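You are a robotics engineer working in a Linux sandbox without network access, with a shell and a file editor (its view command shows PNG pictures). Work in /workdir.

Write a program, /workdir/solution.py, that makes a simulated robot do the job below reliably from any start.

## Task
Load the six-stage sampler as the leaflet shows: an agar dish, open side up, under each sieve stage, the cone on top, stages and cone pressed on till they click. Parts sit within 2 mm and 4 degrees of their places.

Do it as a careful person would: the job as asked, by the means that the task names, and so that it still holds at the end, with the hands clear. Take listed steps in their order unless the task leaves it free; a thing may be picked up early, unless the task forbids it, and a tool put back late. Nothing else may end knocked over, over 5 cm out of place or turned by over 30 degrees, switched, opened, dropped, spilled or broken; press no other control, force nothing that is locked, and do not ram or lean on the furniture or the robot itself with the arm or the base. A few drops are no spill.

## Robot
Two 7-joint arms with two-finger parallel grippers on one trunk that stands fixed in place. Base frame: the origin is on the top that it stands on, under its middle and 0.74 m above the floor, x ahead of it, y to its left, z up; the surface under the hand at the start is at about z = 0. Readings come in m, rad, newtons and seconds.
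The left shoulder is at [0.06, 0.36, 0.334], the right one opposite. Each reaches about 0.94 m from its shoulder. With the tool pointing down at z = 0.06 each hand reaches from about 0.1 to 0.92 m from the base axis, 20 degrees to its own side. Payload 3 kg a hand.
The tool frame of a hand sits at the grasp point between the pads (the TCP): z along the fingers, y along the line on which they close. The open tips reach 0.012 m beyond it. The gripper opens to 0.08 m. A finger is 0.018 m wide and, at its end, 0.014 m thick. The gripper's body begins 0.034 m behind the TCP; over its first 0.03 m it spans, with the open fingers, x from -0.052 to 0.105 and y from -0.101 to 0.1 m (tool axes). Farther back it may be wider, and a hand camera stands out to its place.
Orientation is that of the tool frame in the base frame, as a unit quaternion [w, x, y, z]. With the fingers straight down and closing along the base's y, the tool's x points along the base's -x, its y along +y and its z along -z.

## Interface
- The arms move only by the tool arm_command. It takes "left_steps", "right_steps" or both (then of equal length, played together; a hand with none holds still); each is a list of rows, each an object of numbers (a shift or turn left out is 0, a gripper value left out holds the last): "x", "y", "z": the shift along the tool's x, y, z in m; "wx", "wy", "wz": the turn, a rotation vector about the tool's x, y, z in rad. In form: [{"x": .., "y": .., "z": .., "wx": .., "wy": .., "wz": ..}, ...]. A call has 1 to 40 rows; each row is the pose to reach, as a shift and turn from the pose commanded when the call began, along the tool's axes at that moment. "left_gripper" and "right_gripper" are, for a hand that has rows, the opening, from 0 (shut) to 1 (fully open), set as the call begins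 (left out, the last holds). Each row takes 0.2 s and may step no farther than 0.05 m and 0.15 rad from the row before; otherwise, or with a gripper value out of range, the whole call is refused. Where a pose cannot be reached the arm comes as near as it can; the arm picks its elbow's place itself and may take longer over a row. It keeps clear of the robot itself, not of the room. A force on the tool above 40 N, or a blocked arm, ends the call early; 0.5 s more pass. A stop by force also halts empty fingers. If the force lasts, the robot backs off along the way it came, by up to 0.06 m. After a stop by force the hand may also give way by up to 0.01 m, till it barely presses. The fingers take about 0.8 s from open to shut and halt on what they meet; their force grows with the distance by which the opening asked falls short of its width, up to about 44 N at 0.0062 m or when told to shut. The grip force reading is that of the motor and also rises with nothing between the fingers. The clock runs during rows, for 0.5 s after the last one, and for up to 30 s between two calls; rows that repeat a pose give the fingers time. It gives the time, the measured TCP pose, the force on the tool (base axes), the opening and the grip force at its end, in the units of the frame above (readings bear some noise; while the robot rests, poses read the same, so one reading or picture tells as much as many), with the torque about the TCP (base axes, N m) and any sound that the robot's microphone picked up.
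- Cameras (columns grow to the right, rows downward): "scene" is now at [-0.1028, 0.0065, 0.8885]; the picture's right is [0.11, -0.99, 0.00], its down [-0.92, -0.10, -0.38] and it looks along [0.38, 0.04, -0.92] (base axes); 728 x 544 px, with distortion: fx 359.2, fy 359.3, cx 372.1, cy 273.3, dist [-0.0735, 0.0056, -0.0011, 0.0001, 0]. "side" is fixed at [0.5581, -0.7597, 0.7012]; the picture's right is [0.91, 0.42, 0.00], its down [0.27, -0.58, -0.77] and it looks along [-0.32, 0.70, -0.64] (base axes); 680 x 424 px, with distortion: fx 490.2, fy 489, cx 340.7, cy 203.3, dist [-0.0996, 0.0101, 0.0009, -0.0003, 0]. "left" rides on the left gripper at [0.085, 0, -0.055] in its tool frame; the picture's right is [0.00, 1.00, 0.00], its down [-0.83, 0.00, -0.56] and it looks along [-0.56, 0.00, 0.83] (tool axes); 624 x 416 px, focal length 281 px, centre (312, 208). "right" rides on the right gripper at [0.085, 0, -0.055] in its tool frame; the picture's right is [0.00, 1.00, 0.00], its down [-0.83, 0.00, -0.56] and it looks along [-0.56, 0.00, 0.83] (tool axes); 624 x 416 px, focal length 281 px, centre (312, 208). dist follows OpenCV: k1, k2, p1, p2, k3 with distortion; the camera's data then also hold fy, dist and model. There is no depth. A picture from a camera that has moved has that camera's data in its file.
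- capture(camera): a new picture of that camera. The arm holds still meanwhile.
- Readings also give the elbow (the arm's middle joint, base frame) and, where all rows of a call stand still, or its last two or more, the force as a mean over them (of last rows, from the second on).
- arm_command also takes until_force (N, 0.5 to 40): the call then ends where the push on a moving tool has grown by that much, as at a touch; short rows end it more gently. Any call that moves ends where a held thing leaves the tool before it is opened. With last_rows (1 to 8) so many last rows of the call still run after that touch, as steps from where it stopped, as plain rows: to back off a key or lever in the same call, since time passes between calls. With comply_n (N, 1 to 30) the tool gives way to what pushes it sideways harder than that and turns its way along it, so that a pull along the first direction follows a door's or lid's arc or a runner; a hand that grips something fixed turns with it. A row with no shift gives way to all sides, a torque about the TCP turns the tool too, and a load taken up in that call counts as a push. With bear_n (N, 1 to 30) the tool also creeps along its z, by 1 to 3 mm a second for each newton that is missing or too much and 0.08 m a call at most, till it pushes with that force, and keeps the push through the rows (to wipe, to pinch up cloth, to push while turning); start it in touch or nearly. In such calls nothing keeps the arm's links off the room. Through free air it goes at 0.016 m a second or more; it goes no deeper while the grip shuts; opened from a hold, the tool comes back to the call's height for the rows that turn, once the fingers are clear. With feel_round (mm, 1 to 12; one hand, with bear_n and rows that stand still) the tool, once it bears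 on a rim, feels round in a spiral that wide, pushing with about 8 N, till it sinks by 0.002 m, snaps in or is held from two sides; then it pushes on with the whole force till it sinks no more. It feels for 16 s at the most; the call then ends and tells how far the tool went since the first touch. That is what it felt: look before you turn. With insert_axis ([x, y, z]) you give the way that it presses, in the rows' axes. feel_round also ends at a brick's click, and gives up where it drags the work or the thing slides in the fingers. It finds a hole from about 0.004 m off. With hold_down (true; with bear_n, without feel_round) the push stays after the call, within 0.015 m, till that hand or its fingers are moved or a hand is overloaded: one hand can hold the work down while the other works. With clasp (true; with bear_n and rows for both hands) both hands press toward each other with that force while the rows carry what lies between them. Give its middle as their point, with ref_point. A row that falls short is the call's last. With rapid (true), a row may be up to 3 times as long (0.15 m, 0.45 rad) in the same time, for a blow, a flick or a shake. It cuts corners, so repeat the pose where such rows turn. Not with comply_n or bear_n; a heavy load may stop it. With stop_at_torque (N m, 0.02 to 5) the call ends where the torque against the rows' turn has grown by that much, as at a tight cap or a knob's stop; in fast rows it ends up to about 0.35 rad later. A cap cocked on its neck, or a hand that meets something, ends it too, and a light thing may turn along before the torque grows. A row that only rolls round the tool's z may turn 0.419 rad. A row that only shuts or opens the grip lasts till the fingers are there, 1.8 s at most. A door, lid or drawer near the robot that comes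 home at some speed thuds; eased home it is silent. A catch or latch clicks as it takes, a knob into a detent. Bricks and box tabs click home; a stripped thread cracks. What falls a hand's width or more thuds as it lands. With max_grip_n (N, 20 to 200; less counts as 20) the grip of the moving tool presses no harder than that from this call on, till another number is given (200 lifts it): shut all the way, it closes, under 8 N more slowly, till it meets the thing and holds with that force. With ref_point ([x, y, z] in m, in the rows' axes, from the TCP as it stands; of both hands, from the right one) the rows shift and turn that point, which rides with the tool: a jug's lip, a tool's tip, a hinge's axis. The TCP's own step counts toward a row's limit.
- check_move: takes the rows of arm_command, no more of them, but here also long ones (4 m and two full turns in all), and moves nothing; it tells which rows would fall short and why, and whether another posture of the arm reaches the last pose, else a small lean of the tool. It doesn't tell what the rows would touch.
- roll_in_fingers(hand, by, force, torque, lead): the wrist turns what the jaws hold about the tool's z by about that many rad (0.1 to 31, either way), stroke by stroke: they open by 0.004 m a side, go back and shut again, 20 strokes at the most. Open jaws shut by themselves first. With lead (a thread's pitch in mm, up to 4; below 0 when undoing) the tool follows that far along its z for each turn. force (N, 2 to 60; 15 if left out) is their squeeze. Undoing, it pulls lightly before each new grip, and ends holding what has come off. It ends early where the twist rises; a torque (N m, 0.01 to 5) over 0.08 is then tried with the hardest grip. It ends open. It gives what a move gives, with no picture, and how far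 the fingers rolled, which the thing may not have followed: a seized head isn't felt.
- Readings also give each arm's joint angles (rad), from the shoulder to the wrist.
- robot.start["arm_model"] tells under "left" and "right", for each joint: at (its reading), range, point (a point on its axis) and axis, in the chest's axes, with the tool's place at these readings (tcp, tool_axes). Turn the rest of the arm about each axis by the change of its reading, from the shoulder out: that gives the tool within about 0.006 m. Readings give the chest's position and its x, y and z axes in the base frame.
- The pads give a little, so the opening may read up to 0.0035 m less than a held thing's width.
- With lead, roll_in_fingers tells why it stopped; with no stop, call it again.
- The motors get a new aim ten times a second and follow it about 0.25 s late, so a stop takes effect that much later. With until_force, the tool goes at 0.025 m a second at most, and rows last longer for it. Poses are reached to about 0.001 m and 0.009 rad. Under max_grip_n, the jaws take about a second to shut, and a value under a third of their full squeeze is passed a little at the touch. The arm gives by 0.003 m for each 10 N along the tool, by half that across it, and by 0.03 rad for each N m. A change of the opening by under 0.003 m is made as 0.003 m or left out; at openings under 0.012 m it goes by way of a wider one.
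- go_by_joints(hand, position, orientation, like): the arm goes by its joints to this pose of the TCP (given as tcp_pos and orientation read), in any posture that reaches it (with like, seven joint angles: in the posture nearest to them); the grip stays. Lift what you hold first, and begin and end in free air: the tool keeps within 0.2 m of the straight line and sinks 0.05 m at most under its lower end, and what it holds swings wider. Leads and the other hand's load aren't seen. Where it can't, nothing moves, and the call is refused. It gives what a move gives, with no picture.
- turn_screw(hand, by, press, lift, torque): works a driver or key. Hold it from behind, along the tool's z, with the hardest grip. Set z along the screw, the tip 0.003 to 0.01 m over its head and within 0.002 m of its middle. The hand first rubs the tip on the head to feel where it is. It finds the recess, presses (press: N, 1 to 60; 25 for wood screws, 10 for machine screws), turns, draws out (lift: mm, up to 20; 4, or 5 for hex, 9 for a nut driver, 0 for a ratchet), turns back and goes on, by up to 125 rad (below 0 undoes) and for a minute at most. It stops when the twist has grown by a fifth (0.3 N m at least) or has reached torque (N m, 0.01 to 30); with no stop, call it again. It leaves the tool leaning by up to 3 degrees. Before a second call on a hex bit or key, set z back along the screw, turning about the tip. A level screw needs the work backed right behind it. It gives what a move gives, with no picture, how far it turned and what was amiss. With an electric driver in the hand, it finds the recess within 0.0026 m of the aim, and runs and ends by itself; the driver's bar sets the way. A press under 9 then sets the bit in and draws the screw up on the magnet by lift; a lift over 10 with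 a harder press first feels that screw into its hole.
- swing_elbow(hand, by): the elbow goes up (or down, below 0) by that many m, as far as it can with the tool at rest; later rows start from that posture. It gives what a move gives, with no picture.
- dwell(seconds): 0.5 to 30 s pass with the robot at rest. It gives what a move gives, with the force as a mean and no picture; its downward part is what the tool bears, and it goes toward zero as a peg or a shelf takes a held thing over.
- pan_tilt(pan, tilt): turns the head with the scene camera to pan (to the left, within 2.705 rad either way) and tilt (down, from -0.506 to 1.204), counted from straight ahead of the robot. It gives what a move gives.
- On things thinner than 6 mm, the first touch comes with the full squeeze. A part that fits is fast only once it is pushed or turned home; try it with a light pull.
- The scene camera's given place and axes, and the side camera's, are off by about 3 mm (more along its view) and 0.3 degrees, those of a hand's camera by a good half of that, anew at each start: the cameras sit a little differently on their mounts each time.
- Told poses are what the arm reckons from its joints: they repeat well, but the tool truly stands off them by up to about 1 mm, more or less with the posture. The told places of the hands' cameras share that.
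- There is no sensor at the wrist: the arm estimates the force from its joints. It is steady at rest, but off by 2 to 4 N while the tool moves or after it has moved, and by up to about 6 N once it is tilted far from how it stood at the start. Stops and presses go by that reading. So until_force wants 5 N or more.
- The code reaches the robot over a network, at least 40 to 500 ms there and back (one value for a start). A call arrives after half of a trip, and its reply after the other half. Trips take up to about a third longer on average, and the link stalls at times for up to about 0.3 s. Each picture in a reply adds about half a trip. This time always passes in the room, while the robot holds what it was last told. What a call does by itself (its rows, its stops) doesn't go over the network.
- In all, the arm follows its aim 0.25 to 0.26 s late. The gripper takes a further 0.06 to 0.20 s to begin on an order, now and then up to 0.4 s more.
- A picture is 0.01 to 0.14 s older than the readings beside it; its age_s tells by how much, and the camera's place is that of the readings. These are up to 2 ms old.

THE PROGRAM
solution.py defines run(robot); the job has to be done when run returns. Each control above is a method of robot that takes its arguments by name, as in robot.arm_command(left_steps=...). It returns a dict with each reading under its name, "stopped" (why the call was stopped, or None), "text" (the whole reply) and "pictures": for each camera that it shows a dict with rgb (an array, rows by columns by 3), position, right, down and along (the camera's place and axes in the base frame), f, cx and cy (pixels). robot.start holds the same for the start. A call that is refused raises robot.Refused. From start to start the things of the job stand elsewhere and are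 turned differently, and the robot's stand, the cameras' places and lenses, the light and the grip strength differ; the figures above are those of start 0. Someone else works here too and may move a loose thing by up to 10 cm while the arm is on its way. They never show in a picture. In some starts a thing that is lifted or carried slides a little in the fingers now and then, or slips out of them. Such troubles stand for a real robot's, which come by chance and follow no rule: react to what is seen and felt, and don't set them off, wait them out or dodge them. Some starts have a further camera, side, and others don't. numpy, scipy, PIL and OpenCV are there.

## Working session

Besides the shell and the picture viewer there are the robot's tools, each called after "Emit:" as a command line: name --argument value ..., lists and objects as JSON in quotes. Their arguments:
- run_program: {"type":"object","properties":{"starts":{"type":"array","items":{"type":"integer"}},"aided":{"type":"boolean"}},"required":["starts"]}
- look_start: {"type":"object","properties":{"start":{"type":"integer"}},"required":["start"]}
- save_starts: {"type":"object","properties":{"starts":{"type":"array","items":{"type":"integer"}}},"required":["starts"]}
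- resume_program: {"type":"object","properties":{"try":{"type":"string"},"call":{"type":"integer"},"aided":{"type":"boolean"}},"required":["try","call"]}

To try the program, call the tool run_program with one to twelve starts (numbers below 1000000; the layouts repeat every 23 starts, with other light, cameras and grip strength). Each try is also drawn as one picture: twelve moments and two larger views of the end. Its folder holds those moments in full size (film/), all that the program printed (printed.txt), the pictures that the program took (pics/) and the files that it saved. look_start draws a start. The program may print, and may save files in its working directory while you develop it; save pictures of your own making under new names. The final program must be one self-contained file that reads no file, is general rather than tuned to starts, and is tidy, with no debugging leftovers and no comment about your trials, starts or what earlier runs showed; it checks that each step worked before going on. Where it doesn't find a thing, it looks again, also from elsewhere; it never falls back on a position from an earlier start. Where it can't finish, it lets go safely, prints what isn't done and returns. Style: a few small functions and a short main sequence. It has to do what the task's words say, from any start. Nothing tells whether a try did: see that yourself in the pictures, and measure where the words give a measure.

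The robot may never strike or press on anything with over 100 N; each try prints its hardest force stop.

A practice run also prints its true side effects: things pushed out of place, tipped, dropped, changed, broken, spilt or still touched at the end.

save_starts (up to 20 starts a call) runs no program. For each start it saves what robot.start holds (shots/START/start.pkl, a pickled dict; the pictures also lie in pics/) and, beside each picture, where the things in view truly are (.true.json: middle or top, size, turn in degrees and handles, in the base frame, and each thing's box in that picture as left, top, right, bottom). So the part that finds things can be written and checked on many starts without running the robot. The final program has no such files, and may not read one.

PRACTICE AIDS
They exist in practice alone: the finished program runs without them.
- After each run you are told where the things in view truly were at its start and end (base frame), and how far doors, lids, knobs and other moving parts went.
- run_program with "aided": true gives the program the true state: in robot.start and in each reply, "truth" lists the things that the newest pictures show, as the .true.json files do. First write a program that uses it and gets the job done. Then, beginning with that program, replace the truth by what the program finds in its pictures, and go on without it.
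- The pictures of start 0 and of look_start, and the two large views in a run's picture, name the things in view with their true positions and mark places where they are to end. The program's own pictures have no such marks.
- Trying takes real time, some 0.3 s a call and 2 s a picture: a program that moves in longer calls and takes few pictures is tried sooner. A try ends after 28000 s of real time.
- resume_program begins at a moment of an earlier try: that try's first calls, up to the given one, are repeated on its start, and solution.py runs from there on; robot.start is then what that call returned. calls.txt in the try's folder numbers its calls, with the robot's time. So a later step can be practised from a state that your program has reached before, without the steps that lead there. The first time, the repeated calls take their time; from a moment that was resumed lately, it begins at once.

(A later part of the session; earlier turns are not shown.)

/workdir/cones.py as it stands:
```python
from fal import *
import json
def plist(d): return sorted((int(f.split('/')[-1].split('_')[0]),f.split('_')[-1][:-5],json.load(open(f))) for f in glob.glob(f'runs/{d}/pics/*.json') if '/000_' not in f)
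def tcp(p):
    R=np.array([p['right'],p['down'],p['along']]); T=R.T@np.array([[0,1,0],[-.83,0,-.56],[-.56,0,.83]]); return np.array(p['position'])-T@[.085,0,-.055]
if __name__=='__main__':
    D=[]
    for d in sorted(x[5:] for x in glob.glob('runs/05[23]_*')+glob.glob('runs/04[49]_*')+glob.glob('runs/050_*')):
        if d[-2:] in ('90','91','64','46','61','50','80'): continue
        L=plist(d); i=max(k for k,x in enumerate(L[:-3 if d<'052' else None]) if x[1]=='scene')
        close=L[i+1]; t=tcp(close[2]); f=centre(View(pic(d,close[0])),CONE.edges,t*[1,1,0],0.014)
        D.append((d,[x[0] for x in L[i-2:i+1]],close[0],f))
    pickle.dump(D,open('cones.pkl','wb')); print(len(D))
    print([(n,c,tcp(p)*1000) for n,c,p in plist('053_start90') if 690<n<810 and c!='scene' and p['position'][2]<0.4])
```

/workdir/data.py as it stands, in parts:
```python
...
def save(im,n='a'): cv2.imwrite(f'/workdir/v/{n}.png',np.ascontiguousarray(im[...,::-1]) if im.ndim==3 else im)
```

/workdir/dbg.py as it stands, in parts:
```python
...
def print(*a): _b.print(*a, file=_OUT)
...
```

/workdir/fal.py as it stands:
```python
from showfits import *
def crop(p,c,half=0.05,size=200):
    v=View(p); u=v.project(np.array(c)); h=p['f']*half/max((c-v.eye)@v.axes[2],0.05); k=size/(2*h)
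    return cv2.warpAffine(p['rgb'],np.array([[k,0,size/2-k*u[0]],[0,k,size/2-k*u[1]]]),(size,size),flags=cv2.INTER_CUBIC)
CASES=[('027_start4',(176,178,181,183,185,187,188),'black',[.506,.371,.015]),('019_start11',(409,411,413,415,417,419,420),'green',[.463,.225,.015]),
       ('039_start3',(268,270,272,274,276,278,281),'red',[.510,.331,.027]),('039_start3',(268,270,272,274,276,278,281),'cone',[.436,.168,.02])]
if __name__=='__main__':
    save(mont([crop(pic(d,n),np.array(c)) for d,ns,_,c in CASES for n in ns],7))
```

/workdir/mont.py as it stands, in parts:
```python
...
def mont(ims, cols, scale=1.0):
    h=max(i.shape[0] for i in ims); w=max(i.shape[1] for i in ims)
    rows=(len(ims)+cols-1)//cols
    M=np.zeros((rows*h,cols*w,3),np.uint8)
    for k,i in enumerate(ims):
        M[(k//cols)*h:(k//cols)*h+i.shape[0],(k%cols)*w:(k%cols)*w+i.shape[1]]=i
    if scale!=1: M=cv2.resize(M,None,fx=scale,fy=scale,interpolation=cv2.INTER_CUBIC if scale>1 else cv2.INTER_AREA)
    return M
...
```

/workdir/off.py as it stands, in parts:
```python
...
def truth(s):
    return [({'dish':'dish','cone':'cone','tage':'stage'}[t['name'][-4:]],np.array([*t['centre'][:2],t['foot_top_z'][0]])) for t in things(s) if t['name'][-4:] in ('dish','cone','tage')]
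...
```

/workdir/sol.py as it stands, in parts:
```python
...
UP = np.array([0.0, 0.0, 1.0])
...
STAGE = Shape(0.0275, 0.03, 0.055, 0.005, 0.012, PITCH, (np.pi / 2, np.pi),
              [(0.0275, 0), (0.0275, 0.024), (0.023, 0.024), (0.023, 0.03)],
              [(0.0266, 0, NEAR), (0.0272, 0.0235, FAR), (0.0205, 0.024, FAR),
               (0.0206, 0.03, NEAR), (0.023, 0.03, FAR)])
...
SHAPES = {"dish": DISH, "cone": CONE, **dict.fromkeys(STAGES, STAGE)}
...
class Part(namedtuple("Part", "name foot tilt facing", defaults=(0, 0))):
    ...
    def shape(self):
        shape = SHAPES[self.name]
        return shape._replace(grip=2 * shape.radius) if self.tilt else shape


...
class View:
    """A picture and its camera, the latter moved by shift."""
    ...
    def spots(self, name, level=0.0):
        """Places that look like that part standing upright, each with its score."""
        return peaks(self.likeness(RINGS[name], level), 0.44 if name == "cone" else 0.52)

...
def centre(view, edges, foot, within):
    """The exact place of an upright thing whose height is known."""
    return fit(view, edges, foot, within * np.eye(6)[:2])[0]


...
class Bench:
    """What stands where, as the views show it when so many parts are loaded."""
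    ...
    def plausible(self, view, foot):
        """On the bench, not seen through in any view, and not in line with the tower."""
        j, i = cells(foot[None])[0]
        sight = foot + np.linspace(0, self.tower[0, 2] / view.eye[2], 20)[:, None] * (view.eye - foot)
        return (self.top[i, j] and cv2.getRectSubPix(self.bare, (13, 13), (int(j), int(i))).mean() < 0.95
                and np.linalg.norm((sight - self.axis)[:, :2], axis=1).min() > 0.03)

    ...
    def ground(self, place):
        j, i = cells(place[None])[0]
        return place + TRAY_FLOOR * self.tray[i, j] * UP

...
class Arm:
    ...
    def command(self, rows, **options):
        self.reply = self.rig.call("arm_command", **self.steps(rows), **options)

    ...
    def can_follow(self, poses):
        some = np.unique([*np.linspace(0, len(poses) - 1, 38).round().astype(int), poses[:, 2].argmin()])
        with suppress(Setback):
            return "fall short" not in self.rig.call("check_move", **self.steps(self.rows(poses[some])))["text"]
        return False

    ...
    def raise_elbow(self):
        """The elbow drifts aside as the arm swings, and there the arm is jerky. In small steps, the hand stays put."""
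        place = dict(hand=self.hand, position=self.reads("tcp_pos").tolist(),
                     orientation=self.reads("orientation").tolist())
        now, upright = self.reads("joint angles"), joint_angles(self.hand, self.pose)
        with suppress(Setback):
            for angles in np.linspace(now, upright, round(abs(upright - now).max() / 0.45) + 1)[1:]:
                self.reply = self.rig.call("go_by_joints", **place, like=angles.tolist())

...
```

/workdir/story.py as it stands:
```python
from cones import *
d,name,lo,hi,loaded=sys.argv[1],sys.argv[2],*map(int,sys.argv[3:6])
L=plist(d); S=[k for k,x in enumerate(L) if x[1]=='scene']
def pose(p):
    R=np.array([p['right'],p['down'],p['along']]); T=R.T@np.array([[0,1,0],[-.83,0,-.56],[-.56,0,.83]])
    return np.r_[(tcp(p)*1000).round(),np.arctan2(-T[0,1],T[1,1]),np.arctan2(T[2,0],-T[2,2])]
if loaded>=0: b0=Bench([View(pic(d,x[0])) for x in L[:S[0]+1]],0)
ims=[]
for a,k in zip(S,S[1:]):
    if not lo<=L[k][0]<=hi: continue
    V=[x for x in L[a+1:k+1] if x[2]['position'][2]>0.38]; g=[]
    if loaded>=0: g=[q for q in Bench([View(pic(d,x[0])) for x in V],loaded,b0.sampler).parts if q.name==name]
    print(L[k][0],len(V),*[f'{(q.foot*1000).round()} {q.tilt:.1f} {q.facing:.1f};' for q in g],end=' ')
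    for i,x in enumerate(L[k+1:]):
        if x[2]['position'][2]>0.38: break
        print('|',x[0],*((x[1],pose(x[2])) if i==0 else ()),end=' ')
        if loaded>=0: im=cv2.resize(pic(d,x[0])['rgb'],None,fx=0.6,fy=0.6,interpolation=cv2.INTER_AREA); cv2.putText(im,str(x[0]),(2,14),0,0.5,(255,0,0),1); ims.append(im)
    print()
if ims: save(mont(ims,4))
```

View /workdir/v/a.png

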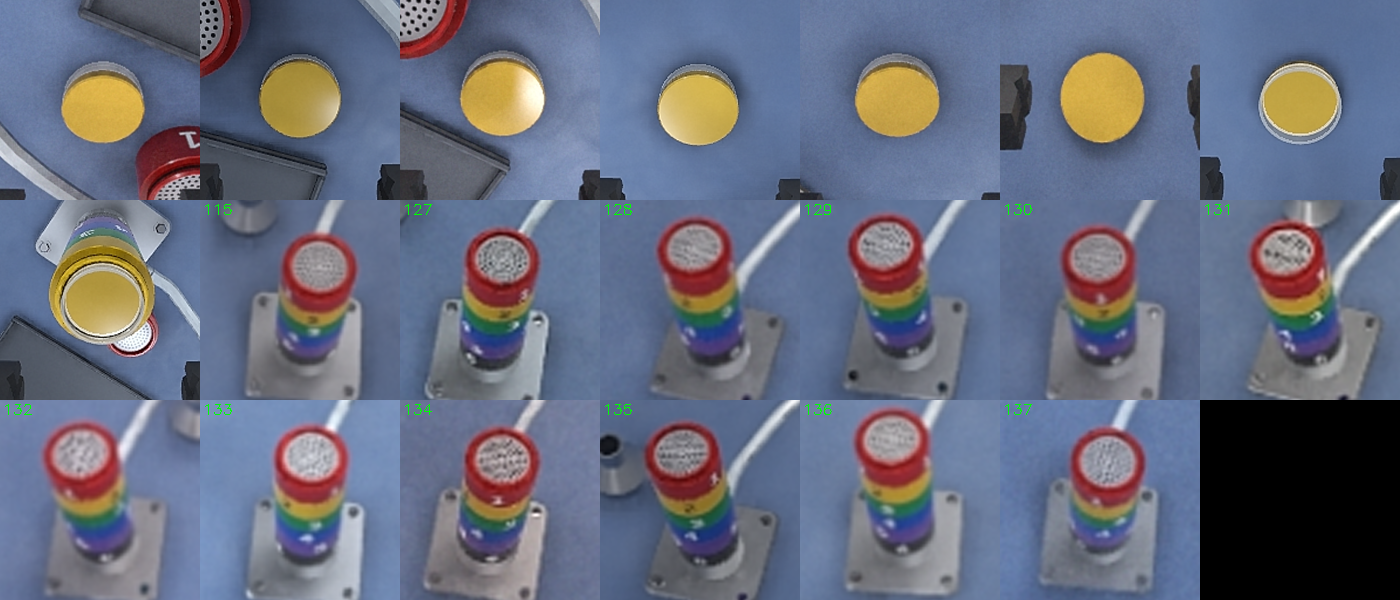

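Emit:
run_program --starts '[138,139,140,141,142,212,144,145,146,147,148,149]'

```text
start 138: the program ran to its end; ended at 951 s after 732 calls; force stops 0; side effects: none; picture: runs/062_start138/film.png
truly, at the start (base frame, m): small agar dish middle [0.448, -0.236, 0.007], turned 49.0 degrees; small agar dish middle [0.304, -0.223, 0.011], turned 42.0 degrees; small agar dish middle [0.353, -0.066, 0.007], turned 83.0 degrees; small agar dish middle [0.282, -0.089, 0.007], turned 124.0 degrees; small agar dish middle [0.419, -0.134, 0.007], turned 15.0 degrees; small agar dish middle [0.166, -0.45, 0.007], turned -10.0 degrees; sieve stage middle [0.387, 0.302, 0.015], turned -7.0 degrees; sieve stage middle [0.192, 0.393, 0.015], turned -44.0 degrees; sieve stage middle [0.292, 0.393, 0.015], turned -162.0 degrees; sieve stage middle [0.192, 0.147, 0.015], turned -74.0 degrees; sieve stage middle [0.007, 0.207, 0.015], turned 27.0 degrees; sieve stage middle [0.361, 0.169, 0.015], turned -158.0 degrees; inlet cone middle [0.351, 0.065, 0.026], turned -91.0 degrees; leaflet middle [0.584, 0.122, 0.133], turned -88.0 degrees; dish tray middle [0.312, -0.252, 0.005], turned -86.0 degrees
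truly, at the end (base frame, m): small agar dish middle [0.224, -0.003, 0.137], turned 161.0 degrees; small agar dish middle [0.223, -0.003, 0.089], turned 103.0 degrees; small agar dish middle [0.224, -0.003, 0.065], turned 107.0 degrees; small agar dish middle [0.224, -0.003, 0.041], turned -170.0 degrees; small agar dish middle [0.224, -0.003, 0.113], turned -58.0 degrees; small agar dish middle [0.224, -0.003, 0.161], turned 105.0 degrees; sieve stage middle [0.224, -0.003, 0.049], turned -38.0 degrees; sieve stage middle [0.224, -0.003, 0.073], turned -124.0 degrees; sieve stage middle [0.224, -0.003, 0.097], turned 32.0 degrees; sieve stage middle [0.224, -0.003, 0.121], turned -84.0 degrees; sieve stage middle [0.224, -0.003, 0.145], turned 29.0 degrees; sieve stage middle [0.224, -0.003, 0.169], turned -141.0 degrees; inlet cone middle [0.224, -0.003, 0.204], turned -121.0 degrees; dish tray middle [0.312, -0.252, 0.005], turned -86.0 degrees
Another try with the blue part: it is not where it was looked for.
Another try with the blue part: the left arm has no clear way.
Another try with the red part: the right arm did not arrive (stopped in row 4 (right hand): the held thing left the tool; the commanded pose is now the measured one).
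Another try with the red part: it is not where it was looked for.
The sampler is loaded.

start 139: the program ran to its end; ended at 775 s after 602 calls; force stops 0; side effects: none; picture: runs/062_start139/film.png
truly, at the start (base frame, m): small agar dish middle [0.359, -0.075, 0.007], turned -112.0 degrees; small agar dish middle [0.429, -0.252, 0.007], turned 160.0 degrees; small agar dish middle [0.534, -0.135, 0.007], turned -92.0 degrees; small agar dish middle [0.322, -0.277, 0.011], turned 78.0 degrees; small agar dish middle [0.278, -0.163, 0.011], turned -140.0 degrees; small agar dish middle [0.107, -0.164, 0.007], turned -3.0 degrees; sieve stage middle [0.435, 0.358, 0.015], turned -111.0 degrees; sieve stage middle [0.14, 0.113, 0.015], turned 175.0 degrees; sieve stage middle [0.209, 0.45, 0.015], turned 158.0 degrees; sieve stage middle [0.265, 0.188, 0.015], turned -152.0 degrees; sieve stage middle [0.359, 0.043, 0.015], turned 118.0 degrees; sieve stage middle [0.302, 0.333, 0.015], turned -179.0 degrees; inlet cone middle [0.392, 0.222, 0.026], turned -9.0 degrees; leaflet middle [0.597, 0.178, 0.133], turned -91.0 degrees
truly, at the end (base frame, m): small agar dish middle [0.249, 0.004, 0.041], turned -58.0 degrees; small agar dish middle [0.249, 0.004, 0.137], turned 106.0 degrees; small agar dish middle [0.248, 0.004, 0.161], turned -64.0 degrees; small agar dish middle [0.249, 0.003, 0.113], turned 140.0 degrees; small agar dish middle [0.248, 0.005, 0.065], turned -162.0 degrees; small agar dish middle [0.248, 0.005, 0.089], turned -7.0 degrees; sieve stage middle [0.248, 0.004, 0.049], turned -173.0 degrees; sieve stage middle [0.248, 0.004, 0.073], turned 165.0 degrees; sieve stage middle [0.248, 0.004, 0.097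], turned 66.0 degrees; sieve stage middle [0.248, 0.004, 0.121], turned -159.0 degrees; sieve stage middle [0.248, 0.004, 0.145], turned 128.0 degrees; sieve stage middle [0.248, 0.004, 0.169], turned 126.0 degrees; inlet cone middle [0.248, 0.004, 0.204], turned -49.0 degrees
The sampler is loaded.

start 140: the program ran to its end; ended at 1038 s after 2093 calls; force stops 0; side effects: none; picture: runs/062_start140/film.png
truly, at the start (base frame, m): small agar dish middle [0.101, 0.149, 0.007], turned 157.0 degrees; small agar dish middle [0.386, -0.173, 0.011], turned -48.0 degrees; small agar dish middle [0.308, -0.028, 0.011], turned 156.0 degrees; small agar dish middle [0.316, 0.288, 0.007], turned 159.0 degrees; small agar dish middle [0.424, 0.199, 0.007], turned 163.0 degrees; small agar dish middle [0.125, 0.073, 0.007], turned -37.0 degrees; sieve stage middle [0.259, 0.453, 0.015], turned 29.0 degrees; sieve stage middle [0.128, 0.249, 0.015], turned 98.0 degrees; sieve stage middle [0.222, 0.574, 0.015], turned 114.0 degrees; sieve stage middle [0.376, 0.442, 0.015], turned 131.0 degrees; sieve stage middle [0.34, 0.576, 0.015], turned -73.0 degrees; sieve stage middle [0.213, 0.363, 0.015], turned -96.0 degrees; inlet cone middle [0.428, 0.314, 0.026], turned -96.0 degrees; leaflet middle [0.588, 0.346, 0.133], turned -82.0 degrees
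truly, at the end (base frame, m): small agar dish middle [0.248, 0.167, 0.065], turned -115.0 degrees; small agar dish middle [0.386, -0.173, 0.011], turned -48.0 degrees; small agar dish middle [0.308, -0.028, 0.011], turned 156.0 degrees; small agar dish middle [0.248, 0.166, 0.041], turned 137.0 degrees; small agar dish middle [0.424, 0.199, 0.007], turned 163.0 degrees; small agar dish middle [0.125, 0.073, 0.007], turned -37.0 degrees; sieve stage middle [0.248, 0.166, 0.049], turned -15.0 degrees; sieve stage middle [0.128, 0.249, 0.015], turned 98.0 degrees; sieve stage middle [0.222, 0.574, 0.015], turned 114.0 degrees; sieve stage middle [0.376, 0.442, 0.015], turned 131.0 degrees; sieve stage middle [0.34, 0.576, 0.015], turned -73.0 degrees; sieve stage middle [0.213, 0.363, 0.015], turned -96.0 degrees; inlet cone middle [0.428, 0.314, 0.026], turned -96.0 degrees; leaflet middle [0.588, 0.346, 0.133], turned -82.0 degrees
Another try with the purple part: the hand met something on its way down.
Another try with the purple part: the right arm did not arrive (out of reach).
Another try with the purple part: the hand met something on its way down.
Another try with the purple part: the left arm did not arrive (out of reach).
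Another try with the purple part: the right arm did not arrive (out of reach).
Another try with the purple part: the right arm did not arrive (out of reach).
Not loaded: purple, dish, blue, dish, green, dish, yellow, dish, red, cone; it is out of reach.

start 141: the program ran to its end; ended at 811 s after 627 calls; force stops 0; side effects: none; picture: runs/062_start141/film.png
truly, at the start (base frame, m): small agar dish middle [0.328, -0.077, 0.007], turned -72.0 degrees; small agar dish middle [0.513, -0.245, 0.007], turned 5.0 degrees; small agar dish middle [0.186, -0.107, 0.007], turned -125.0 degrees; small agar dish middle [0.399, -0.262, 0.011], turned 174.0 degrees; small agar dish middle [0.482, -0.136, 0.007], turned 109.0 degrees; small agar dish middle [0.325, -0.315, 0.011], turned 22.0 degrees; sieve stage middle [0.399, 0.361, 0.015], turned 116.0 degrees; sieve stage middle [0.216, 0.141, 0.015], turned -165.0 degrees; sieve stage middle [0.207, 0.287, 0.015], turned 161.0 degrees; sieve stage middle [0.426, 0.224, 0.015], turned 146.0 degrees; sieve stage middle [0.432, 0.082, 0.015], turned 170.0 degrees; sieve stage middle [0.303, 0.227, 0.015], turned -67.0 degrees; inlet cone middle [0.512, 0.045, 0.026], turned 107.0 degrees; leaflet middle [0.672, 0.071, 0.133], turned -92.0 degrees; dish tray middle [0.359, -0.255, 0.005], turned -93.0 degrees
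truly, at the end (base frame, m): small agar dish middle [0.303, 0.003, 0.041], turned -20.0 degrees; small agar dish middle [0.302, 0.004, 0.162], turned -22.0 degrees; small agar dish middle [0.303, 0.003, 0.065], turned -106.0 degrees; small agar dish middle [0.303, 0.004, 0.113], turned -169.0 degrees; small agar dish middle [0.303, 0.003, 0.089], turned 154.0 degrees; small agar dish middle [0.303, 0.004, 0.137], turned -13.0 degrees; sieve stage middle [0.303, 0.003, 0.049], turned 62.0 degrees; sieve stage middle [0.303, 0.003, 0.073], turned 179.0 degrees; sieve stage middle [0.303, 0.003, 0.097], turned 97.0 degrees; sieve stage middle [0.303, 0.003, 0.121], turned 112.0 degrees; sieve stage middle [0.303, 0.003, 0.146], turned 108.0 degrees; sieve stage middle [0.303, 0.003, 0.17], turned -94.0 degrees; inlet cone middle [0.303, 0.003, 0.205], turned 86.0 degrees; dish tray middle [0.359, -0.255, 0.005], turned -93.0 degrees
Another try with the dish part: the right arm did not arrive (stopped in row 6 (right hand): the held thing left the tool; the commanded pose is now the measured one).
Another try with the dish part: it is not where it was looked for.
The sampler is loaded.

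start 142: the program ran to its end; ended at 828 s after 584 calls; force stops 0; side effects: none; picture: runs/062_start142/film.png
truly, at the start (base frame, m): small agar dish middle [0.344, 0.149, 0.007], turned -119.0 degrees; small agar dish middle [0.391, -0.258, 0.011], turned 69.0 degrees; small agar dish middle [0.122, -0.227, 0.007], turned 107.0 degrees; small agar dish middle [0.414, 0.081, 0.007], turned -11.0 degrees; small agar dish middle [0.472, -0.256, 0.011], turned -83.0 degrees; small agar dish middle [0.371, -0.075, 0.007], turned 157.0 degrees; sieve stage middle [0.447, 0.43, 0.015], turned -78.0 degrees; sieve stage middle [0.202, 0.047, 0.015], turned -59.0 degrees; sieve stage middle [0.197, 0.282, 0.015], turned -34.0 degrees; sieve stage middle [0.322, 0.423, 0.015], turned -55.0 degrees; sieve stage middle [0.315, 0.237, 0.015], turned -24.0 degrees; sieve stage middle [0.261, 0.137, 0.015], turned -76.0 degrees; inlet cone middle [0.41, 0.272, 0.026], turned -91.0 degrees; leaflet middle [0.638, 0.245, 0.133], turned -88.0 degrees
truly, at the end (base frame, m): small agar dish middle [0.3, 0.018, 0.065], turned 171.0 degrees; small agar dish middle [0.301, 0.017, 0.113], turned 58.0 degrees; small agar dish middle [0.301, 0.018, 0.137], turned 100.0 degrees; small agar dish middle [0.3, 0.018, 0.089], turned -35.0 degrees; small agar dish middle [0.3, 0.016, 0.161], turned -6.0 degrees; small agar dish middle [0.301, 0.018, 0.041], turned 112.0 degrees; sieve stage middle [0.3, 0.017, 0.049], turned -126.0 degrees; sieve stage middle [0.3, 0.017, 0.073], turned -21.0 degrees; sieve stage middle [0.3, 0.017, 0.097], turned -49.0 degrees; sieve stage middle [0.3, 0.017, 0.121], turned -123.0 degrees; sieve stage middle [0.3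, 0.017, 0.145], turned -25.0 degrees; sieve stage middle [0.3, 0.017, 0.169], turned -88.0 degrees; inlet cone middle [0.3, 0.017, 0.205], turned -131.0 degrees; dish tray middle [0.404, -0.272, 0.005], turned -103.0 degrees
Another try with the dish part: it is not where it was looked for.
The sampler is loaded.

start 212: the program ran to its end; ended at 1135 s after 725 calls; force stops 0; side effects: none; picture: runs/062_start212/film.png
truly, at the start (base frame, m): small agar dish middle [0.278, 0.319, 0.007], turned -110.0 degrees; small agar dish middle [0.383, -0.008, 0.011], turned 177.0 degrees; small agar dish middle [0.188, 0.07, 0.007], turned 49.0 degrees; small agar dish middle [0.515, 0.044, 0.007], turned -38.0 degrees; small agar dish middle [0.621, -0.028, 0.007], turned 123.0 degrees; small agar dish middle [0.505, -0.033, 0.007], turned -176.0 degrees; sieve stage middle [0.44, 0.406, 0.015], turned -22.0 degrees; sieve stage middle [0.416, 0.09, 0.015], turned 1.0 degrees; sieve stage middle [0.474, 0.569, 0.015], turned 126.0 degrees; sieve stage middle [0.244, 0.619, 0.015], turned 18.0 degrees; sieve stage middle [0.338, 0.509, 0.015], turned -154.0 degrees; sieve stage middle [0.257, 0.405, 0.015], turned -155.0 degrees; inlet cone middle [0.497, 0.287, 0.026], turned -109.0 degrees; leaflet middle [0.668, 0.294, 0.133], turned -92.0 degrees; dish tray middle [0.35, -0.111, 0.005], turned -98.0 degrees
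truly, at the end (base frame, m): small agar dish middle [0.303, 0.192, 0.041], turned -107.0 degrees; small agar dish middle [0.303, 0.192, 0.089], turned -116.0 degrees; small agar dish middle [0.303, 0.193, 0.065], turned 42.0 degrees; small agar dish middle [0.303, 0.192, 0.113], turned -4.0 degrees; small agar dish middle [0.304, 0.193, 0.161], turned 146.0 degrees; small agar dish middle [0.303, 0.192, 0.137], turned -102.0 degrees; sieve stage middle [0.303, 0.192, 0.049], turned -46.0 degrees; sieve stage middle [0.303, 0.192, 0.073], turned 4.0 degrees; sieve stage middle [0.303, 0.192, 0.097], turned 8.0 degrees; sieve stage middle [0.303, 0.192, 0.121], turned -71.0 degrees; sieve stage middle [0.303, 0.192, 0.145], turned 142.0 degrees; sieve stage middle [0.303, 0.192, 0.169], turned 157.0 degrees; inlet cone middle [0.303, 0.192, 0.205], turned -134.0 degrees
Another try with the blue part: the left arm did not arrive (stopped in row 7 (left hand): the held thing left the tool; the commanded pose is now the measured one).
Another try with the blue part: it is not where it was looked for.
The sampler is loaded.

start 144: the program ran to its end; ended at 1059 s after 683 calls; force stops 0; side effects: none; picture: runs/062_start144/film.png
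truly, at the start (base frame, m): small agar dish middle [0.371, 0.015, 0.007], turned 132.0 degrees; small agar dish middle [0.335, -0.22, 0.011], turned -86.0 degrees; small agar dish middle [0.242, -0.131, 0.011], turned -89.0 degrees; small agar dish middle [0.43, -0.152, 0.007], turned 173.0 degrees; small agar dish middle [0.157, 0.012, 0.007], turned -35.0 degrees; small agar dish middle [0.445, -0.263, 0.007], turned -147.0 degrees; sieve stage middle [0.25, 0.525, 0.015], turned 109.0 degrees; sieve stage middle [0.157, 0.261, 0.015], turned 127.0 degrees; sieve stage middle [0.467, 0.408, 0.015], turned 0.0 degrees; sieve stage middle [0.28, 0.243, 0.015], turned -97.0 degrees; sieve stage middle [0.357, 0.519, 0.015], turned 149.0 degrees; sieve stage middle [0.172, 0.156, 0.015], turned 4.0 degrees; inlet cone middle [0.474, 0.177, 0.026], turned 28.0 degrees; leaflet middle [0.65, 0.236, 0.133], turned -92.0 degrees
truly, at the end (base frame, m): small agar dish middle [0.285, 0.117, 0.041], turned 141.0 degrees; small agar dish middle [0.285, 0.118, 0.137], turned -13.0 degrees; small agar dish middle [0.285, 0.116, 0.089], turned -24.0 degrees; small agar dish middle [0.285, 0.118, 0.113], turned -143.0 degrees; small agar dish middle [0.285, 0.117, 0.065], turned -34.0 degrees; small agar dish middle [0.285, 0.117, 0.162], turned -78.0 degrees; sieve stage middle [0.285, 0.117, 0.049], turned 22.0 degrees; sieve stage middle [0.285, 0.117, 0.073], turned 125.0 degrees; sieve stage middle [0.285, 0.117, 0.097], turned -54.0 degrees; sieve stage middle [0.285, 0.117, 0.121], turned -94.0 degrees; sieve stage middle [0.285, 0.117, 0.146], turned 73.0 degrees; sieve stage middle [0.285, 0.117, 0.17], turned 6.0 degrees; inlet cone middle [0.285, 0.117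, 0.205], turned 4.0 degrees
Another try with the purple part: the hand met something on its way down.
The sampler is loaded.

start 145: the program ran to its end; ended at 778 s after 574 calls; force stops 0; side effects: none; picture: runs/062_start145/film.png
truly, at the start (base frame, m): small agar dish middle [0.142, -0.128, 0.007], turned 158.0 degrees; small agar dish middle [0.248, -0.058, 0.007], turned -27.0 degrees; small agar dish middle [0.153, -0.217, 0.007], turned 155.0 degrees; small agar dish middle [0.304, -0.149, 0.011], turned 81.0 degrees; small agar dish middle [0.316, -0.253, 0.011], turned -10.0 degrees; small agar dish middle [0.416, -0.285, 0.011], turned -89.0 degrees; sieve stage middle [0.483, 0.506, 0.015], turned -157.0 degrees; sieve stage middle [0.457, 0.414, 0.015], turned 94.0 degrees; sieve stage middle [0.376, 0.188, 0.015], turned -108.0 degrees; sieve stage middle [0.543, 0.395, 0.015], turned 41.0 degrees; sieve stage middle [0.467, 0.222, 0.015], turned -109.0 degrees; sieve stage middle [0.532, 0.302, 0.015], turned -169.0 degrees; inlet cone middle [0.442, 0.078, 0.026], turned -134.0 degrees; leaflet middle [0.7, 0.207, 0.133], turned -100.0 degrees; dish tray middle [0.368, -0.175, 0.005], turned -101.0 degrees
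truly, at the end (base frame, m): small agar dish middle [0.315, 0.064, 0.089], turned -171.0 degrees; small agar dish middle [0.315, 0.064, 0.041], turned -79.0 degrees; small agar dish middle [0.315, 0.064, 0.137], turned -165.0 degrees; small agar dish middle [0.315, 0.064, 0.065], turned 151.0 degrees; small agar dish middle [0.315, 0.064, 0.113], turned 53.0 degrees; small agar dish middle [0.315, 0.064, 0.161], turned 9.0 degrees; sieve stage middle [0.315, 0.064, 0.049], turned 126.0 degrees; sieve stage middle [0.315, 0.064, 0.073], turned 37.0 degrees; sieve stage middle [0.315, 0.064, 0.097], turned -60.0 degrees; sieve stage middle [0.315, 0.064, 0.121], turned -30.0 degrees; sieve stage middle [0.315, 0.064, 0.145], turned -114.0 degrees; sieve stage middle [0.315, 0.064, 0.17], turned 149.0 degrees; inlet cone middle [0.315, 0.064, 0.205], turned 136.0 degrees
The sampler is loaded.

start 146: the program ran to its end; ended at 830 s after 598 calls; force stops 0; side effects: none; picture: runs/062_start146/film.png
truly, at the start (base frame, m): small agar dish middle [0.286, -0.17, 0.011], turned 144.0 degrees; small agar dish middle [0.246, -0.019, 0.007], turned -2.0 degrees; small agar dish middle [0.41, -0.048, 0.007], turned -38.0 degrees; small agar dish middle [0.498, 0.045, 0.007], turned -3.0 degrees; small agar dish middle [0.33, -0.404, 0.007], turned 173.0 degrees; small agar dish middle [0.479, -0.186, 0.007], turned -119.0 degrees; sieve stage middle [0.259, 0.353, 0.015], turned -8.0 degrees; sieve stage middle [0.516, 0.27, 0.015], turned -139.0 degrees; sieve stage middle [0.355, 0.389, 0.015], turned -105.0 degrees; sieve stage middle [0.328, 0.257, 0.015], turned 119.0 degrees; sieve stage middle [0.491, 0.115, 0.015], turned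 -96.0 degrees; sieve stage middle [0.394, 0.132, 0.015], turned 15.0 degrees; inlet cone middle [0.465, 0.367, 0.026], turned 24.0 degrees; leaflet middle [0.664, 0.119, 0.133], turned -99.0 degrees
truly, at the end (base frame, m): small agar dish middle [0.293, 0.052, 0.113], turned 98.0 degrees; small agar dish middle [0.293, 0.052, 0.041], turned 61.0 degrees; small agar dish middle [0.293, 0.052, 0.065], turned -54.0 degrees; small agar dish middle [0.293, 0.051, 0.089], turned -72.0 degrees; small agar dish middle [0.293, 0.052, 0.161], turned -73.0 degrees; small agar dish middle [0.293, 0.052, 0.137], turned -30.0 degrees; sieve stage middle [0.293, 0.052, 0.049], turned 48.0 degrees; sieve stage middle [0.293, 0.052, 0.073], turned 179.0 degrees; sieve stage middle [0.293, 0.052, 0.097], turned -164.0 degrees; sieve stage middle [0.293, 0.052, 0.121], turned 88.0 degrees; sieve stage middle [0.293, 0.052, 0.145], turned -120.0 degrees; sieve stage middle [0.293, 0.052, 0.17], turned 56.0 degrees; inlet cone middle [0.293, 0.052, 0.205], turned -31.0 degrees; dish tray middle [0.337, -0.209, 0.005], turned -96.0 degrees
Another try with the dish part: the right arm did not arrive (stopped in row 9 (right hand): the held thing left the tool; the commanded pose is now the measured one).
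Another try with the dish part: the fingers did not close on it.
The sampler is loaded.

start 147: the program ran to its end; ended at 930 s after 640 calls; force stops 0; side effects: none; picture: runs/062_start147/film.png
truly, at the start (base frame, m): small agar dish middle [0.271, -0.418, 0.007], turned -174.0 degrees; small agar dish middle [0.478, 0.092, 0.007], turned -148.0 degrees; small agar dish middle [0.467, -0.063, 0.007], turned -164.0 degrees; small agar dish middle [0.189, -0.169, 0.007], turned 139.0 degrees; small agar dish middle [0.293, -0.212, 0.011], turned -18.0 degrees; small agar dish middle [0.148, -0.27, 0.007], turned 164.0 degrees; sieve stage middle [0.428, 0.314, 0.015], turned 172.0 degrees; sieve stage middle [0.328, 0.346, 0.015], turned 67.0 degrees; sieve stage middle [0.506, 0.414, 0.015], turned -88.0 degrees; sieve stage middle [0.215, 0.308, 0.015], turned -175.0 degrees; sieve stage middle [0.397, 0.233, 0.015], turned -86.0 degrees; sieve stage middle [0.367, 0.094, 0.015], turned 128.0 degrees; inlet cone middle [0.166, 0.206, 0.026], turned 93.0 degrees; leaflet middle [0.633, 0.143, 0.133], turned -90.0 degrees; dish tray middle [0.333, -0.204, 0.005], turned -91.0 degrees
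truly, at the end (base frame, m): small agar dish middle [0.269, 0.053, 0.161], turned -96.0 degrees; small agar dish middle [0.27, 0.053, 0.041], turned -171.0 degrees; small agar dish middle [0.269, 0.053, 0.065], turned -71.0 degrees; small agar dish middle [0.269, 0.053, 0.089], turned 116.0 degrees; small agar dish middle [0.269, 0.054, 0.113], turned 39.0 degrees; small agar dish middle [0.268, 0.053, 0.137], turned 173.0 degrees; sieve stage middle [0.269, 0.053, 0.049], turned 115.0 degrees; sieve stage middle [0.269, 0.053, 0.073], turned -50.0 degrees; sieve stage middle [0.269, 0.053, 0.097], turned -142.0 degrees; sieve stage middle [0.269, 0.053, 0.121], turned 131.0 degrees; sieve stage middle [0.269, 0.053, 0.145], turned -121.0 degrees; sieve stage middle [0.269, 0.053, 0.169], turned -161.0 degrees; inlet cone middle [0.269, 0.053, 0.204], turned 163.0 degrees
Another try with the purple part: it is not where it was looked for.
The sampler is loaded.

start 148: the program ran to its end; ended at 816 s after 627 calls; force stops 0; side effects: none; picture: runs/062_start148/film.png
truly, at the start (base frame, m): small agar dish middle [0.257, -0.121, 0.011], turned 12.0 degrees; small agar dish middle [0.439, 0.177, 0.007], turned 25.0 degrees; small agar dish middle [0.361, -0.345, 0.007], turned 3.0 degrees; small agar dish middle [0.243, -0.201, 0.011], turned -45.0 degrees; small agar dish middle [0.44, -0.18, 0.007], turned -31.0 degrees; small agar dish middle [0.458, -0.096, 0.007], turned 81.0 degrees; sieve stage middle [0.39, 0.307, 0.015], turned -172.0 degrees; sieve stage middle [0.174, 0.234, 0.015], turned -52.0 degrees; sieve stage middle [0.44, 0.566, 0.015], turned -173.0 degrees; sieve stage middle [0.1, 0.553, 0.015],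 turned -121.0 degrees; sieve stage middle [0.451, 0.427, 0.015], turned -159.0 degrees; sieve stage middle [0.319, 0.417, 0.015], turned -88.0 degrees; inlet cone middle [0.355, 0.075, 0.026], turned -148.0 degrees; leaflet middle [0.603, 0.324, 0.133], turned -92.0 degrees; dish tray middle [0.312, -0.131, 0.005], turned -91.0 degrees
truly, at the end (base frame, m): small agar dish middle [0.246, 0.125, 0.065], turned 82.0 degrees; small agar dish middle [0.245, 0.124, 0.041], turned -1.0 degrees; small agar dish middle [0.245, 0.124, 0.161], turned 63.0 degrees; small agar dish middle [0.245, 0.125, 0.113], turned -7.0 degrees; small agar dish middle [0.246, 0.125, 0.137], turned 93.0 degrees; small agar dish middle [0.245, 0.124, 0.089], turned 168.0 degrees; sieve stage middle [0.245, 0.125, 0.049], turned 135.0 degrees; sieve stage middle [0.245, 0.125, 0.073], turned 32.0 degrees; sieve stage middle [0.245, 0.125, 0.097], turned 108.0 degrees; sieve stage middle [0.245, 0.125, 0.121], turned 109.0 degrees; sieve stage middle [0.245, 0.125, 0.145], turned 140.0 degrees; sieve stage middle [0.245, 0.125, 0.17], turned -152.0 degrees; inlet cone middle [0.245, 0.125, 0.205], turned 174.0 degrees; leaflet middle [0.603, 0.324, 0.133], turned -92.0 degrees
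Another try with the dish part: the fingers did not close on it.
Another try with the dish part: it slipped out as it was lifted.
The sampler is loaded.

start 149: the program ran to its end; ended at 879 s after 611 calls; force stops 0; side effects: none; picture: runs/062_start149/film.png
truly, at the start (base frame, m): small agar dish middle [0.403, 0.012, 0.007], turned -148.0 degrees; small agar dish middle [0.117, 0.001, 0.007], turned 45.0 degrees; small agar dish middle [0.499, -0.185, 0.007], turned -73.0 degrees; small agar dish middle [0.331, -0.14, 0.011], turned -86.0 degrees; small agar dish middle [0.379, -0.243, 0.011], turned -91.0 degrees; small agar dish middle [0.417, -0.366, 0.007], turned 159.0 degrees; sieve stage middle [0.468, 0.308, 0.015], turned 91.0 degrees; sieve stage middle [0.37, 0.176, 0.015], turned -63.0 degrees; sieve stage middle [0.379, 0.288, 0.015], turned -85.0 degrees; sieve stage middle [0.47, 0.183, 0.015], turned -170.0 degrees; sieve stage middle [0.201, 0.219, 0.015], turned -122.0 degrees; sieve stage middle [0.183, 0.1, 0.015], turned -116.0 degrees; inlet cone middle [0.234, 0.341, 0.026], turned -164.0 degrees; leaflet middle [0.649, 0.168, 0.133], turned -86.0 degrees; dish tray middle [0.361, -0.18, 0.005], turned -93.0 degrees
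truly, at the end (base frame, m): small agar dish middle [0.305, 0.078, 0.041], turned 148.0 degrees; small agar dish middle [0.305, 0.078, 0.065], turned 52.0 degrees; small agar dish middle [0.306, 0.078, 0.113], turned 50.0 degrees; small agar dish middle [0.304, 0.078, 0.089], turned -20.0 degrees; small agar dish middle [0.305, 0.078, 0.137], turned -32.0 degrees; small agar dish middle [0.305, 0.078, 0.162], turned 168.0 degrees; sieve stage middle [0.305, 0.078, 0.049], turned 41.0 degrees; sieve stage middle [0.305, 0.078, 0.073], turned -151.0 degrees; sieve stage middle [0.305, 0.078, 0.097], turned -122.0 degrees; sieve stage middle [0.305, 0.078, 0.121], turned 166.0 degrees; sieve stage middle [0.305, 0.078, 0.146], turned -154.0 degrees; sieve stage middle [0.305, 0.078, 0.17], turned -173.0 degrees; inlet cone middle [0.305, 0.078, 0.205], turned 154.0 degrees
The sampler is loaded.
```

```bash
cd /workdir; cmp sol.py solution.py; python story.py 062_start140 purple 0 9999 -1; for d in 060_start117 057_start94 052_start71; do echo $d; python story.py $d purple 0 420 -1 | grep '|' | head -6; done; awk '{print $4}' runs/062_start140/calls.txt | sed 's/arm_command/A/;s/check_move/k/;s/capture/P/;s/go_by_joints/J/' | uniq -c | awk '{n+=$1; printf "%s%s%s ", ($1>1?$1:""), $2, ($1>8?"@" n:"")}'
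```

```text
82 3 | 123 left [129.   238.    80.    -1.2    0.81] 
138 3 | 193 left [130.   239.    79.    -1.05   0.81] 
207 3 
238 3 | 245 left [315.   289.    81.    -0.12   0.3 ] | 257 | 262 
271 3 | 277 left [261.   451.    79.     0.13   0.45] | 292 
326 3 | 333 right [102.   152.    81.    -0.32   0.29] | 342 | 347 
356 3 
370 7 
384 7 | 617 left [136.   236.    79.    -0.52   0.69] 
634 3 
655 7 | 661 right [133.   239.    78.     2.05  -0.3 ] 
669 3 
682 7 
695 7 | 944 left [129.   242.    78.    -0.9    0.83] 
957 3 
981 7 | 1329 left [129.   236.    80.    -1.73   0.91] 
1338 3 
1351 7 
1364 7 | 1374 right [132.  237.   81.    2.2  -0.3] 
1383 3 
1408 7 | 1675 right [132.   233.    78.     1.98  -0.3 ] 
1683 3 
1696 7 
1709 7 
060_start117
83 3 | 130 left [129.   246.    80.    -1.17   0.92] | 148 
190 3 | 197 left [318.   288.    82.    -0.12   0.29] | 206 | 211 
220 3 | 226 left [261.   453.    80.     0.13   0.45] | 241 
267 3 | 274 left [100.   143.    82.    -1.54   0.44] | 283 | 291 
299 3 | 305 left [183.   700.    79.     1.23   0.29] | 314 
341 3 | 347 right [125.    73.    83.     1.42   0.44] | 356 | 361 
057_start94
82 3 | 125 left [129.   245.    79.    -1.04   0.92] | 142 
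186 3 | 193 left [316.   287.    81.    -0.12   0.29] | 204 | 211 
219 3 | 225 left [260.   452.    79.     0.14   0.45] | 240 
269 3 | 275 right [107.   152.    81.     0.88   0.3 ] | 287 | 297 
305 3 | 311 left [181.   702.    80.     1.23   0.3 ] | 323 
353 3 | 359 left [125.    72.    82.    -0.15   0.3 ] | 368 | 377 
052_start71
83 3 | 114 left [123.   248.    81.    -1.19   0.92] | 131 
176 3 | 183 left [317.   288.    81.     0.03   0.3 ] | 195 | 201 
209 3 | 215 left [261.   452.    79.     0.14   0.45] | 229 
259 3 | 267 right [100.   154.    81.    -0.31   0.3 ] 
285 3 | 291 right [124.    80.    82.     1.42   0.44] | 304 | 313 
321 3 | 327 left [182.   700.    79.     1.23   0.3 ] | 336 
pan_tilt 4A P J 2P k A P k A P k A P k A P k A k A P k A P k A P k A P k A P 31k@69 A 2P J P 32k@106 A k A P 8A k A 3P 47k@170 A k A P 8A k A 3P 26k@213 3P 2k A k A P 7A k A J P 4A P 2A k A P J 2P 2k A k A P 9A@261 k A J P 26A@291 k A P J 2P 3k A k A P 4A k A J P 4A P 2A k A 2P J P A P A P A P A P A P A 2P A P A P A P A P A P A 2P 226k@577 A k 2A P 8A k 2A P 2J 2P 8k A P A P A P A P A P A 2P 2k A k A P 3A k A 3P A P A P A P A P A P A 2P A P A P A P A P A P A 2P 243k@902 A k A P 8A k A 3P 11k@930 A P A P A P A P A P A 2P 341k@1284 A k 2A P 3A k A 3P A P A P A P A P A P A 2P A P A P A P A P A P A 2P 6k A k A P 3A k A 2P J P 12k@1354 A P A P A P A P A P A 2P 262k@1629 A k A P 3A k A 3P A P A P A P A P A P A 2P A P A P A P A P A P A 2P 426k@2093 
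```

```bash
cd /workdir && cat > t9.py <<'E'
from cones import *
T=np.array([.128,.249,0])
ims=[]
for d,ns in (('062_start140',(123,193,617,661)),('060_start117',(130,))):
    L=plist(d); S=[k for k,x in enumerate(L) if x[1]=='scene']
    for k in S[:3 if d[-1]=='0' else 2]:
        V=[View(pic(d,x[0])) for x in L[k-2:k+1]]; b=Bench(V,0)
        print(d,L[k][0],[(q.foot-T)*1000 for q in b.parts if q.name=='purple'],[[(round(float(s),2),((f-T)*1000).round()[:2]) for s,f in v.spots('purple')] for v in V])
    ims+=[crop(pic(d,x[0]),T+0.02*UP,0.1,300) for x in L[k-2:k+1]]
    for n in ns:
        v=View(pic(d,n)); print(n,(centre(v,STAGE.edges,tcp(v.picture)*[1,1,0],0.014)-T)*1000); ims.append(crop(v.picture,T+0.02*UP,0.1,300))
save(mont(ims,4))
E
python t9.py
```

```text
062_start140 10 [array([-0.07,  2.48,  0.  ])] [[(0.82, array([0., 3.]))], [(0.83, array([  4., -11.]))], [(0.83, array([0., 1.]))]]
062_start140 82 [array([ 1.74, -9.6 ,  0.  ])] [[(0.79, array([0., 3.]))], [(0.84, array([  2., -11.]))], [(0.83, array([0., 1.]))]]
062_start140 138 [array([ 2.07, -9.27,  0.  ])] [[(0.81, array([0., 5.]))], [(0.85, array([ 2., -9.]))], [(0.83, array([0., 1.]))]]
123 [-0.21  1.79  0.  ]
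193 [-0.04  1.41  0.  ]
617 [-0.74  1.21  0.  ]
661 [-0.15  2.53  0.  ]
060_start117 10 [array([ 2.49, -0.98,  0.  ])] [[(0.78, array([0., 3.]))], [(0.86, array([ 2., -1.]))], [(0.79, array([-4., -5.]))]]
060_start117 83 [array([ 1.23, -1.01,  0.  ])] [[(0.79, array([0., 3.]))], [(0.85, array([ 2., -1.]))], [(0.79, array([-4., -5.]))]]
130 [-1.23  2.06  0.  ]
```

View /workdir/v/a.png

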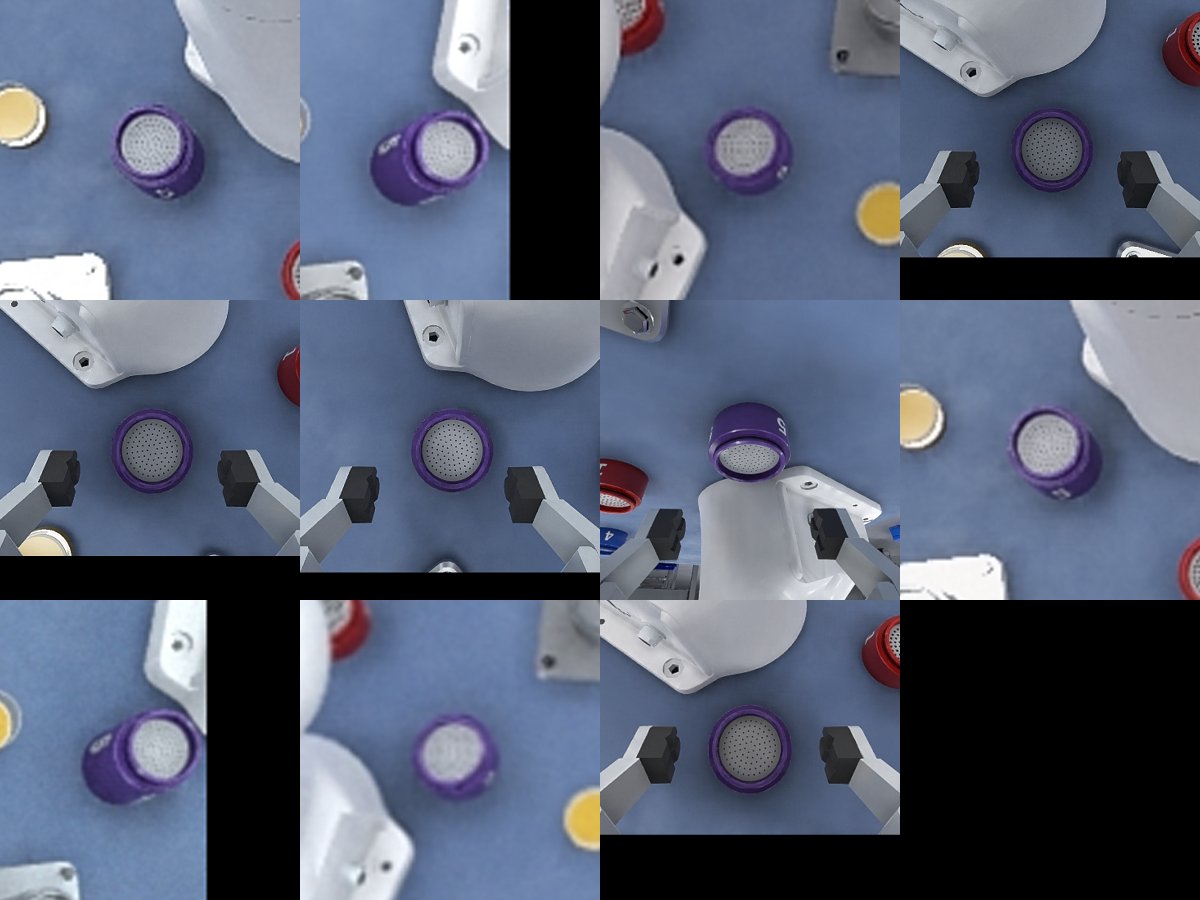

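```bash
cd /workdir && cat > fuse.py <<'E'
from cones import *
E={}
for d in sorted(x[5:] for x in glob.glob('runs/06[012]_*'))[int(sys.argv[1])::2]:
    T=np.array([c for _,c in truth(int(d.split('start')[1])%23)])
    L=plist(d); k=[k for k,x in enumerate(L) if x[1]=='scene'][0]
    V=[View(pic(d,x[0])) for x in L[:k+1]]; b=Bench(V,0); SP={n:[(f,v) for v in V for s,f in v.spots(n) if b.plausible(v,f)] for n in SHAPES}
    for q in b.parts:
        t=T[np.linalg.norm(T-q.foot,axis=1).argmin()]
        if np.linalg.norm(t-q.foot)>0.025: continue
        S=[(f,v) for f,v in SP[q.name] if np.linalg.norm(f-q.foot)<0.022]
        w=[v.eye[2]**2/np.linalg.norm(v.eye-f)**4 for f,v in S]; w2=[np.linalg.norm(v.eye-f)**-4 for f,v in S]
        F=[centre(v,q.shape.edges,b.ground(f),0.004) for f,v in S]; P=[f for f,v in S]
        for name,e in dict(now=q.foot,spots=np.average(P,0,w),fits=np.average(F,0,w),spots4=np.average(P,0,w2),fits4=np.average(F,0,w2)).items():
            E.setdefault(name,[]).append(1000*np.linalg.norm((e-t)[:2]))
for n,e in E.items(): print(n,len(e),np.percentile(e,[50,90,98,100]))
E
(OMP_NUM_THREADS=1 python fuse.py 0 > /tmp/r0 & OMP_NUM_THREADS=1 python fuse.py 1 > /tmp/r1; wait); cat /tmp/r0 /tmp/r1
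```

```text
now 234 [ 2.94  5.63  7.77 11.83]
spots 234 [2.23 4.92 6.65 8.33]
fits 234 [2.15 5.41 6.85 7.92]
spots4 234 [2.7  4.8  6.   6.84]
fits4 234 [2.39 5.1  6.33 8.27]
now 232 [ 2.84  5.86  8.34 10.5 ]
spots 232 [2.54 4.55 6.28 7.97]
fits 232 [2.43 4.77 6.55 8.6 ]
spots4 232 [2.4  4.59 6.67 7.59]
fits4 232 [2.32 5.02 6.68 9.05]
```

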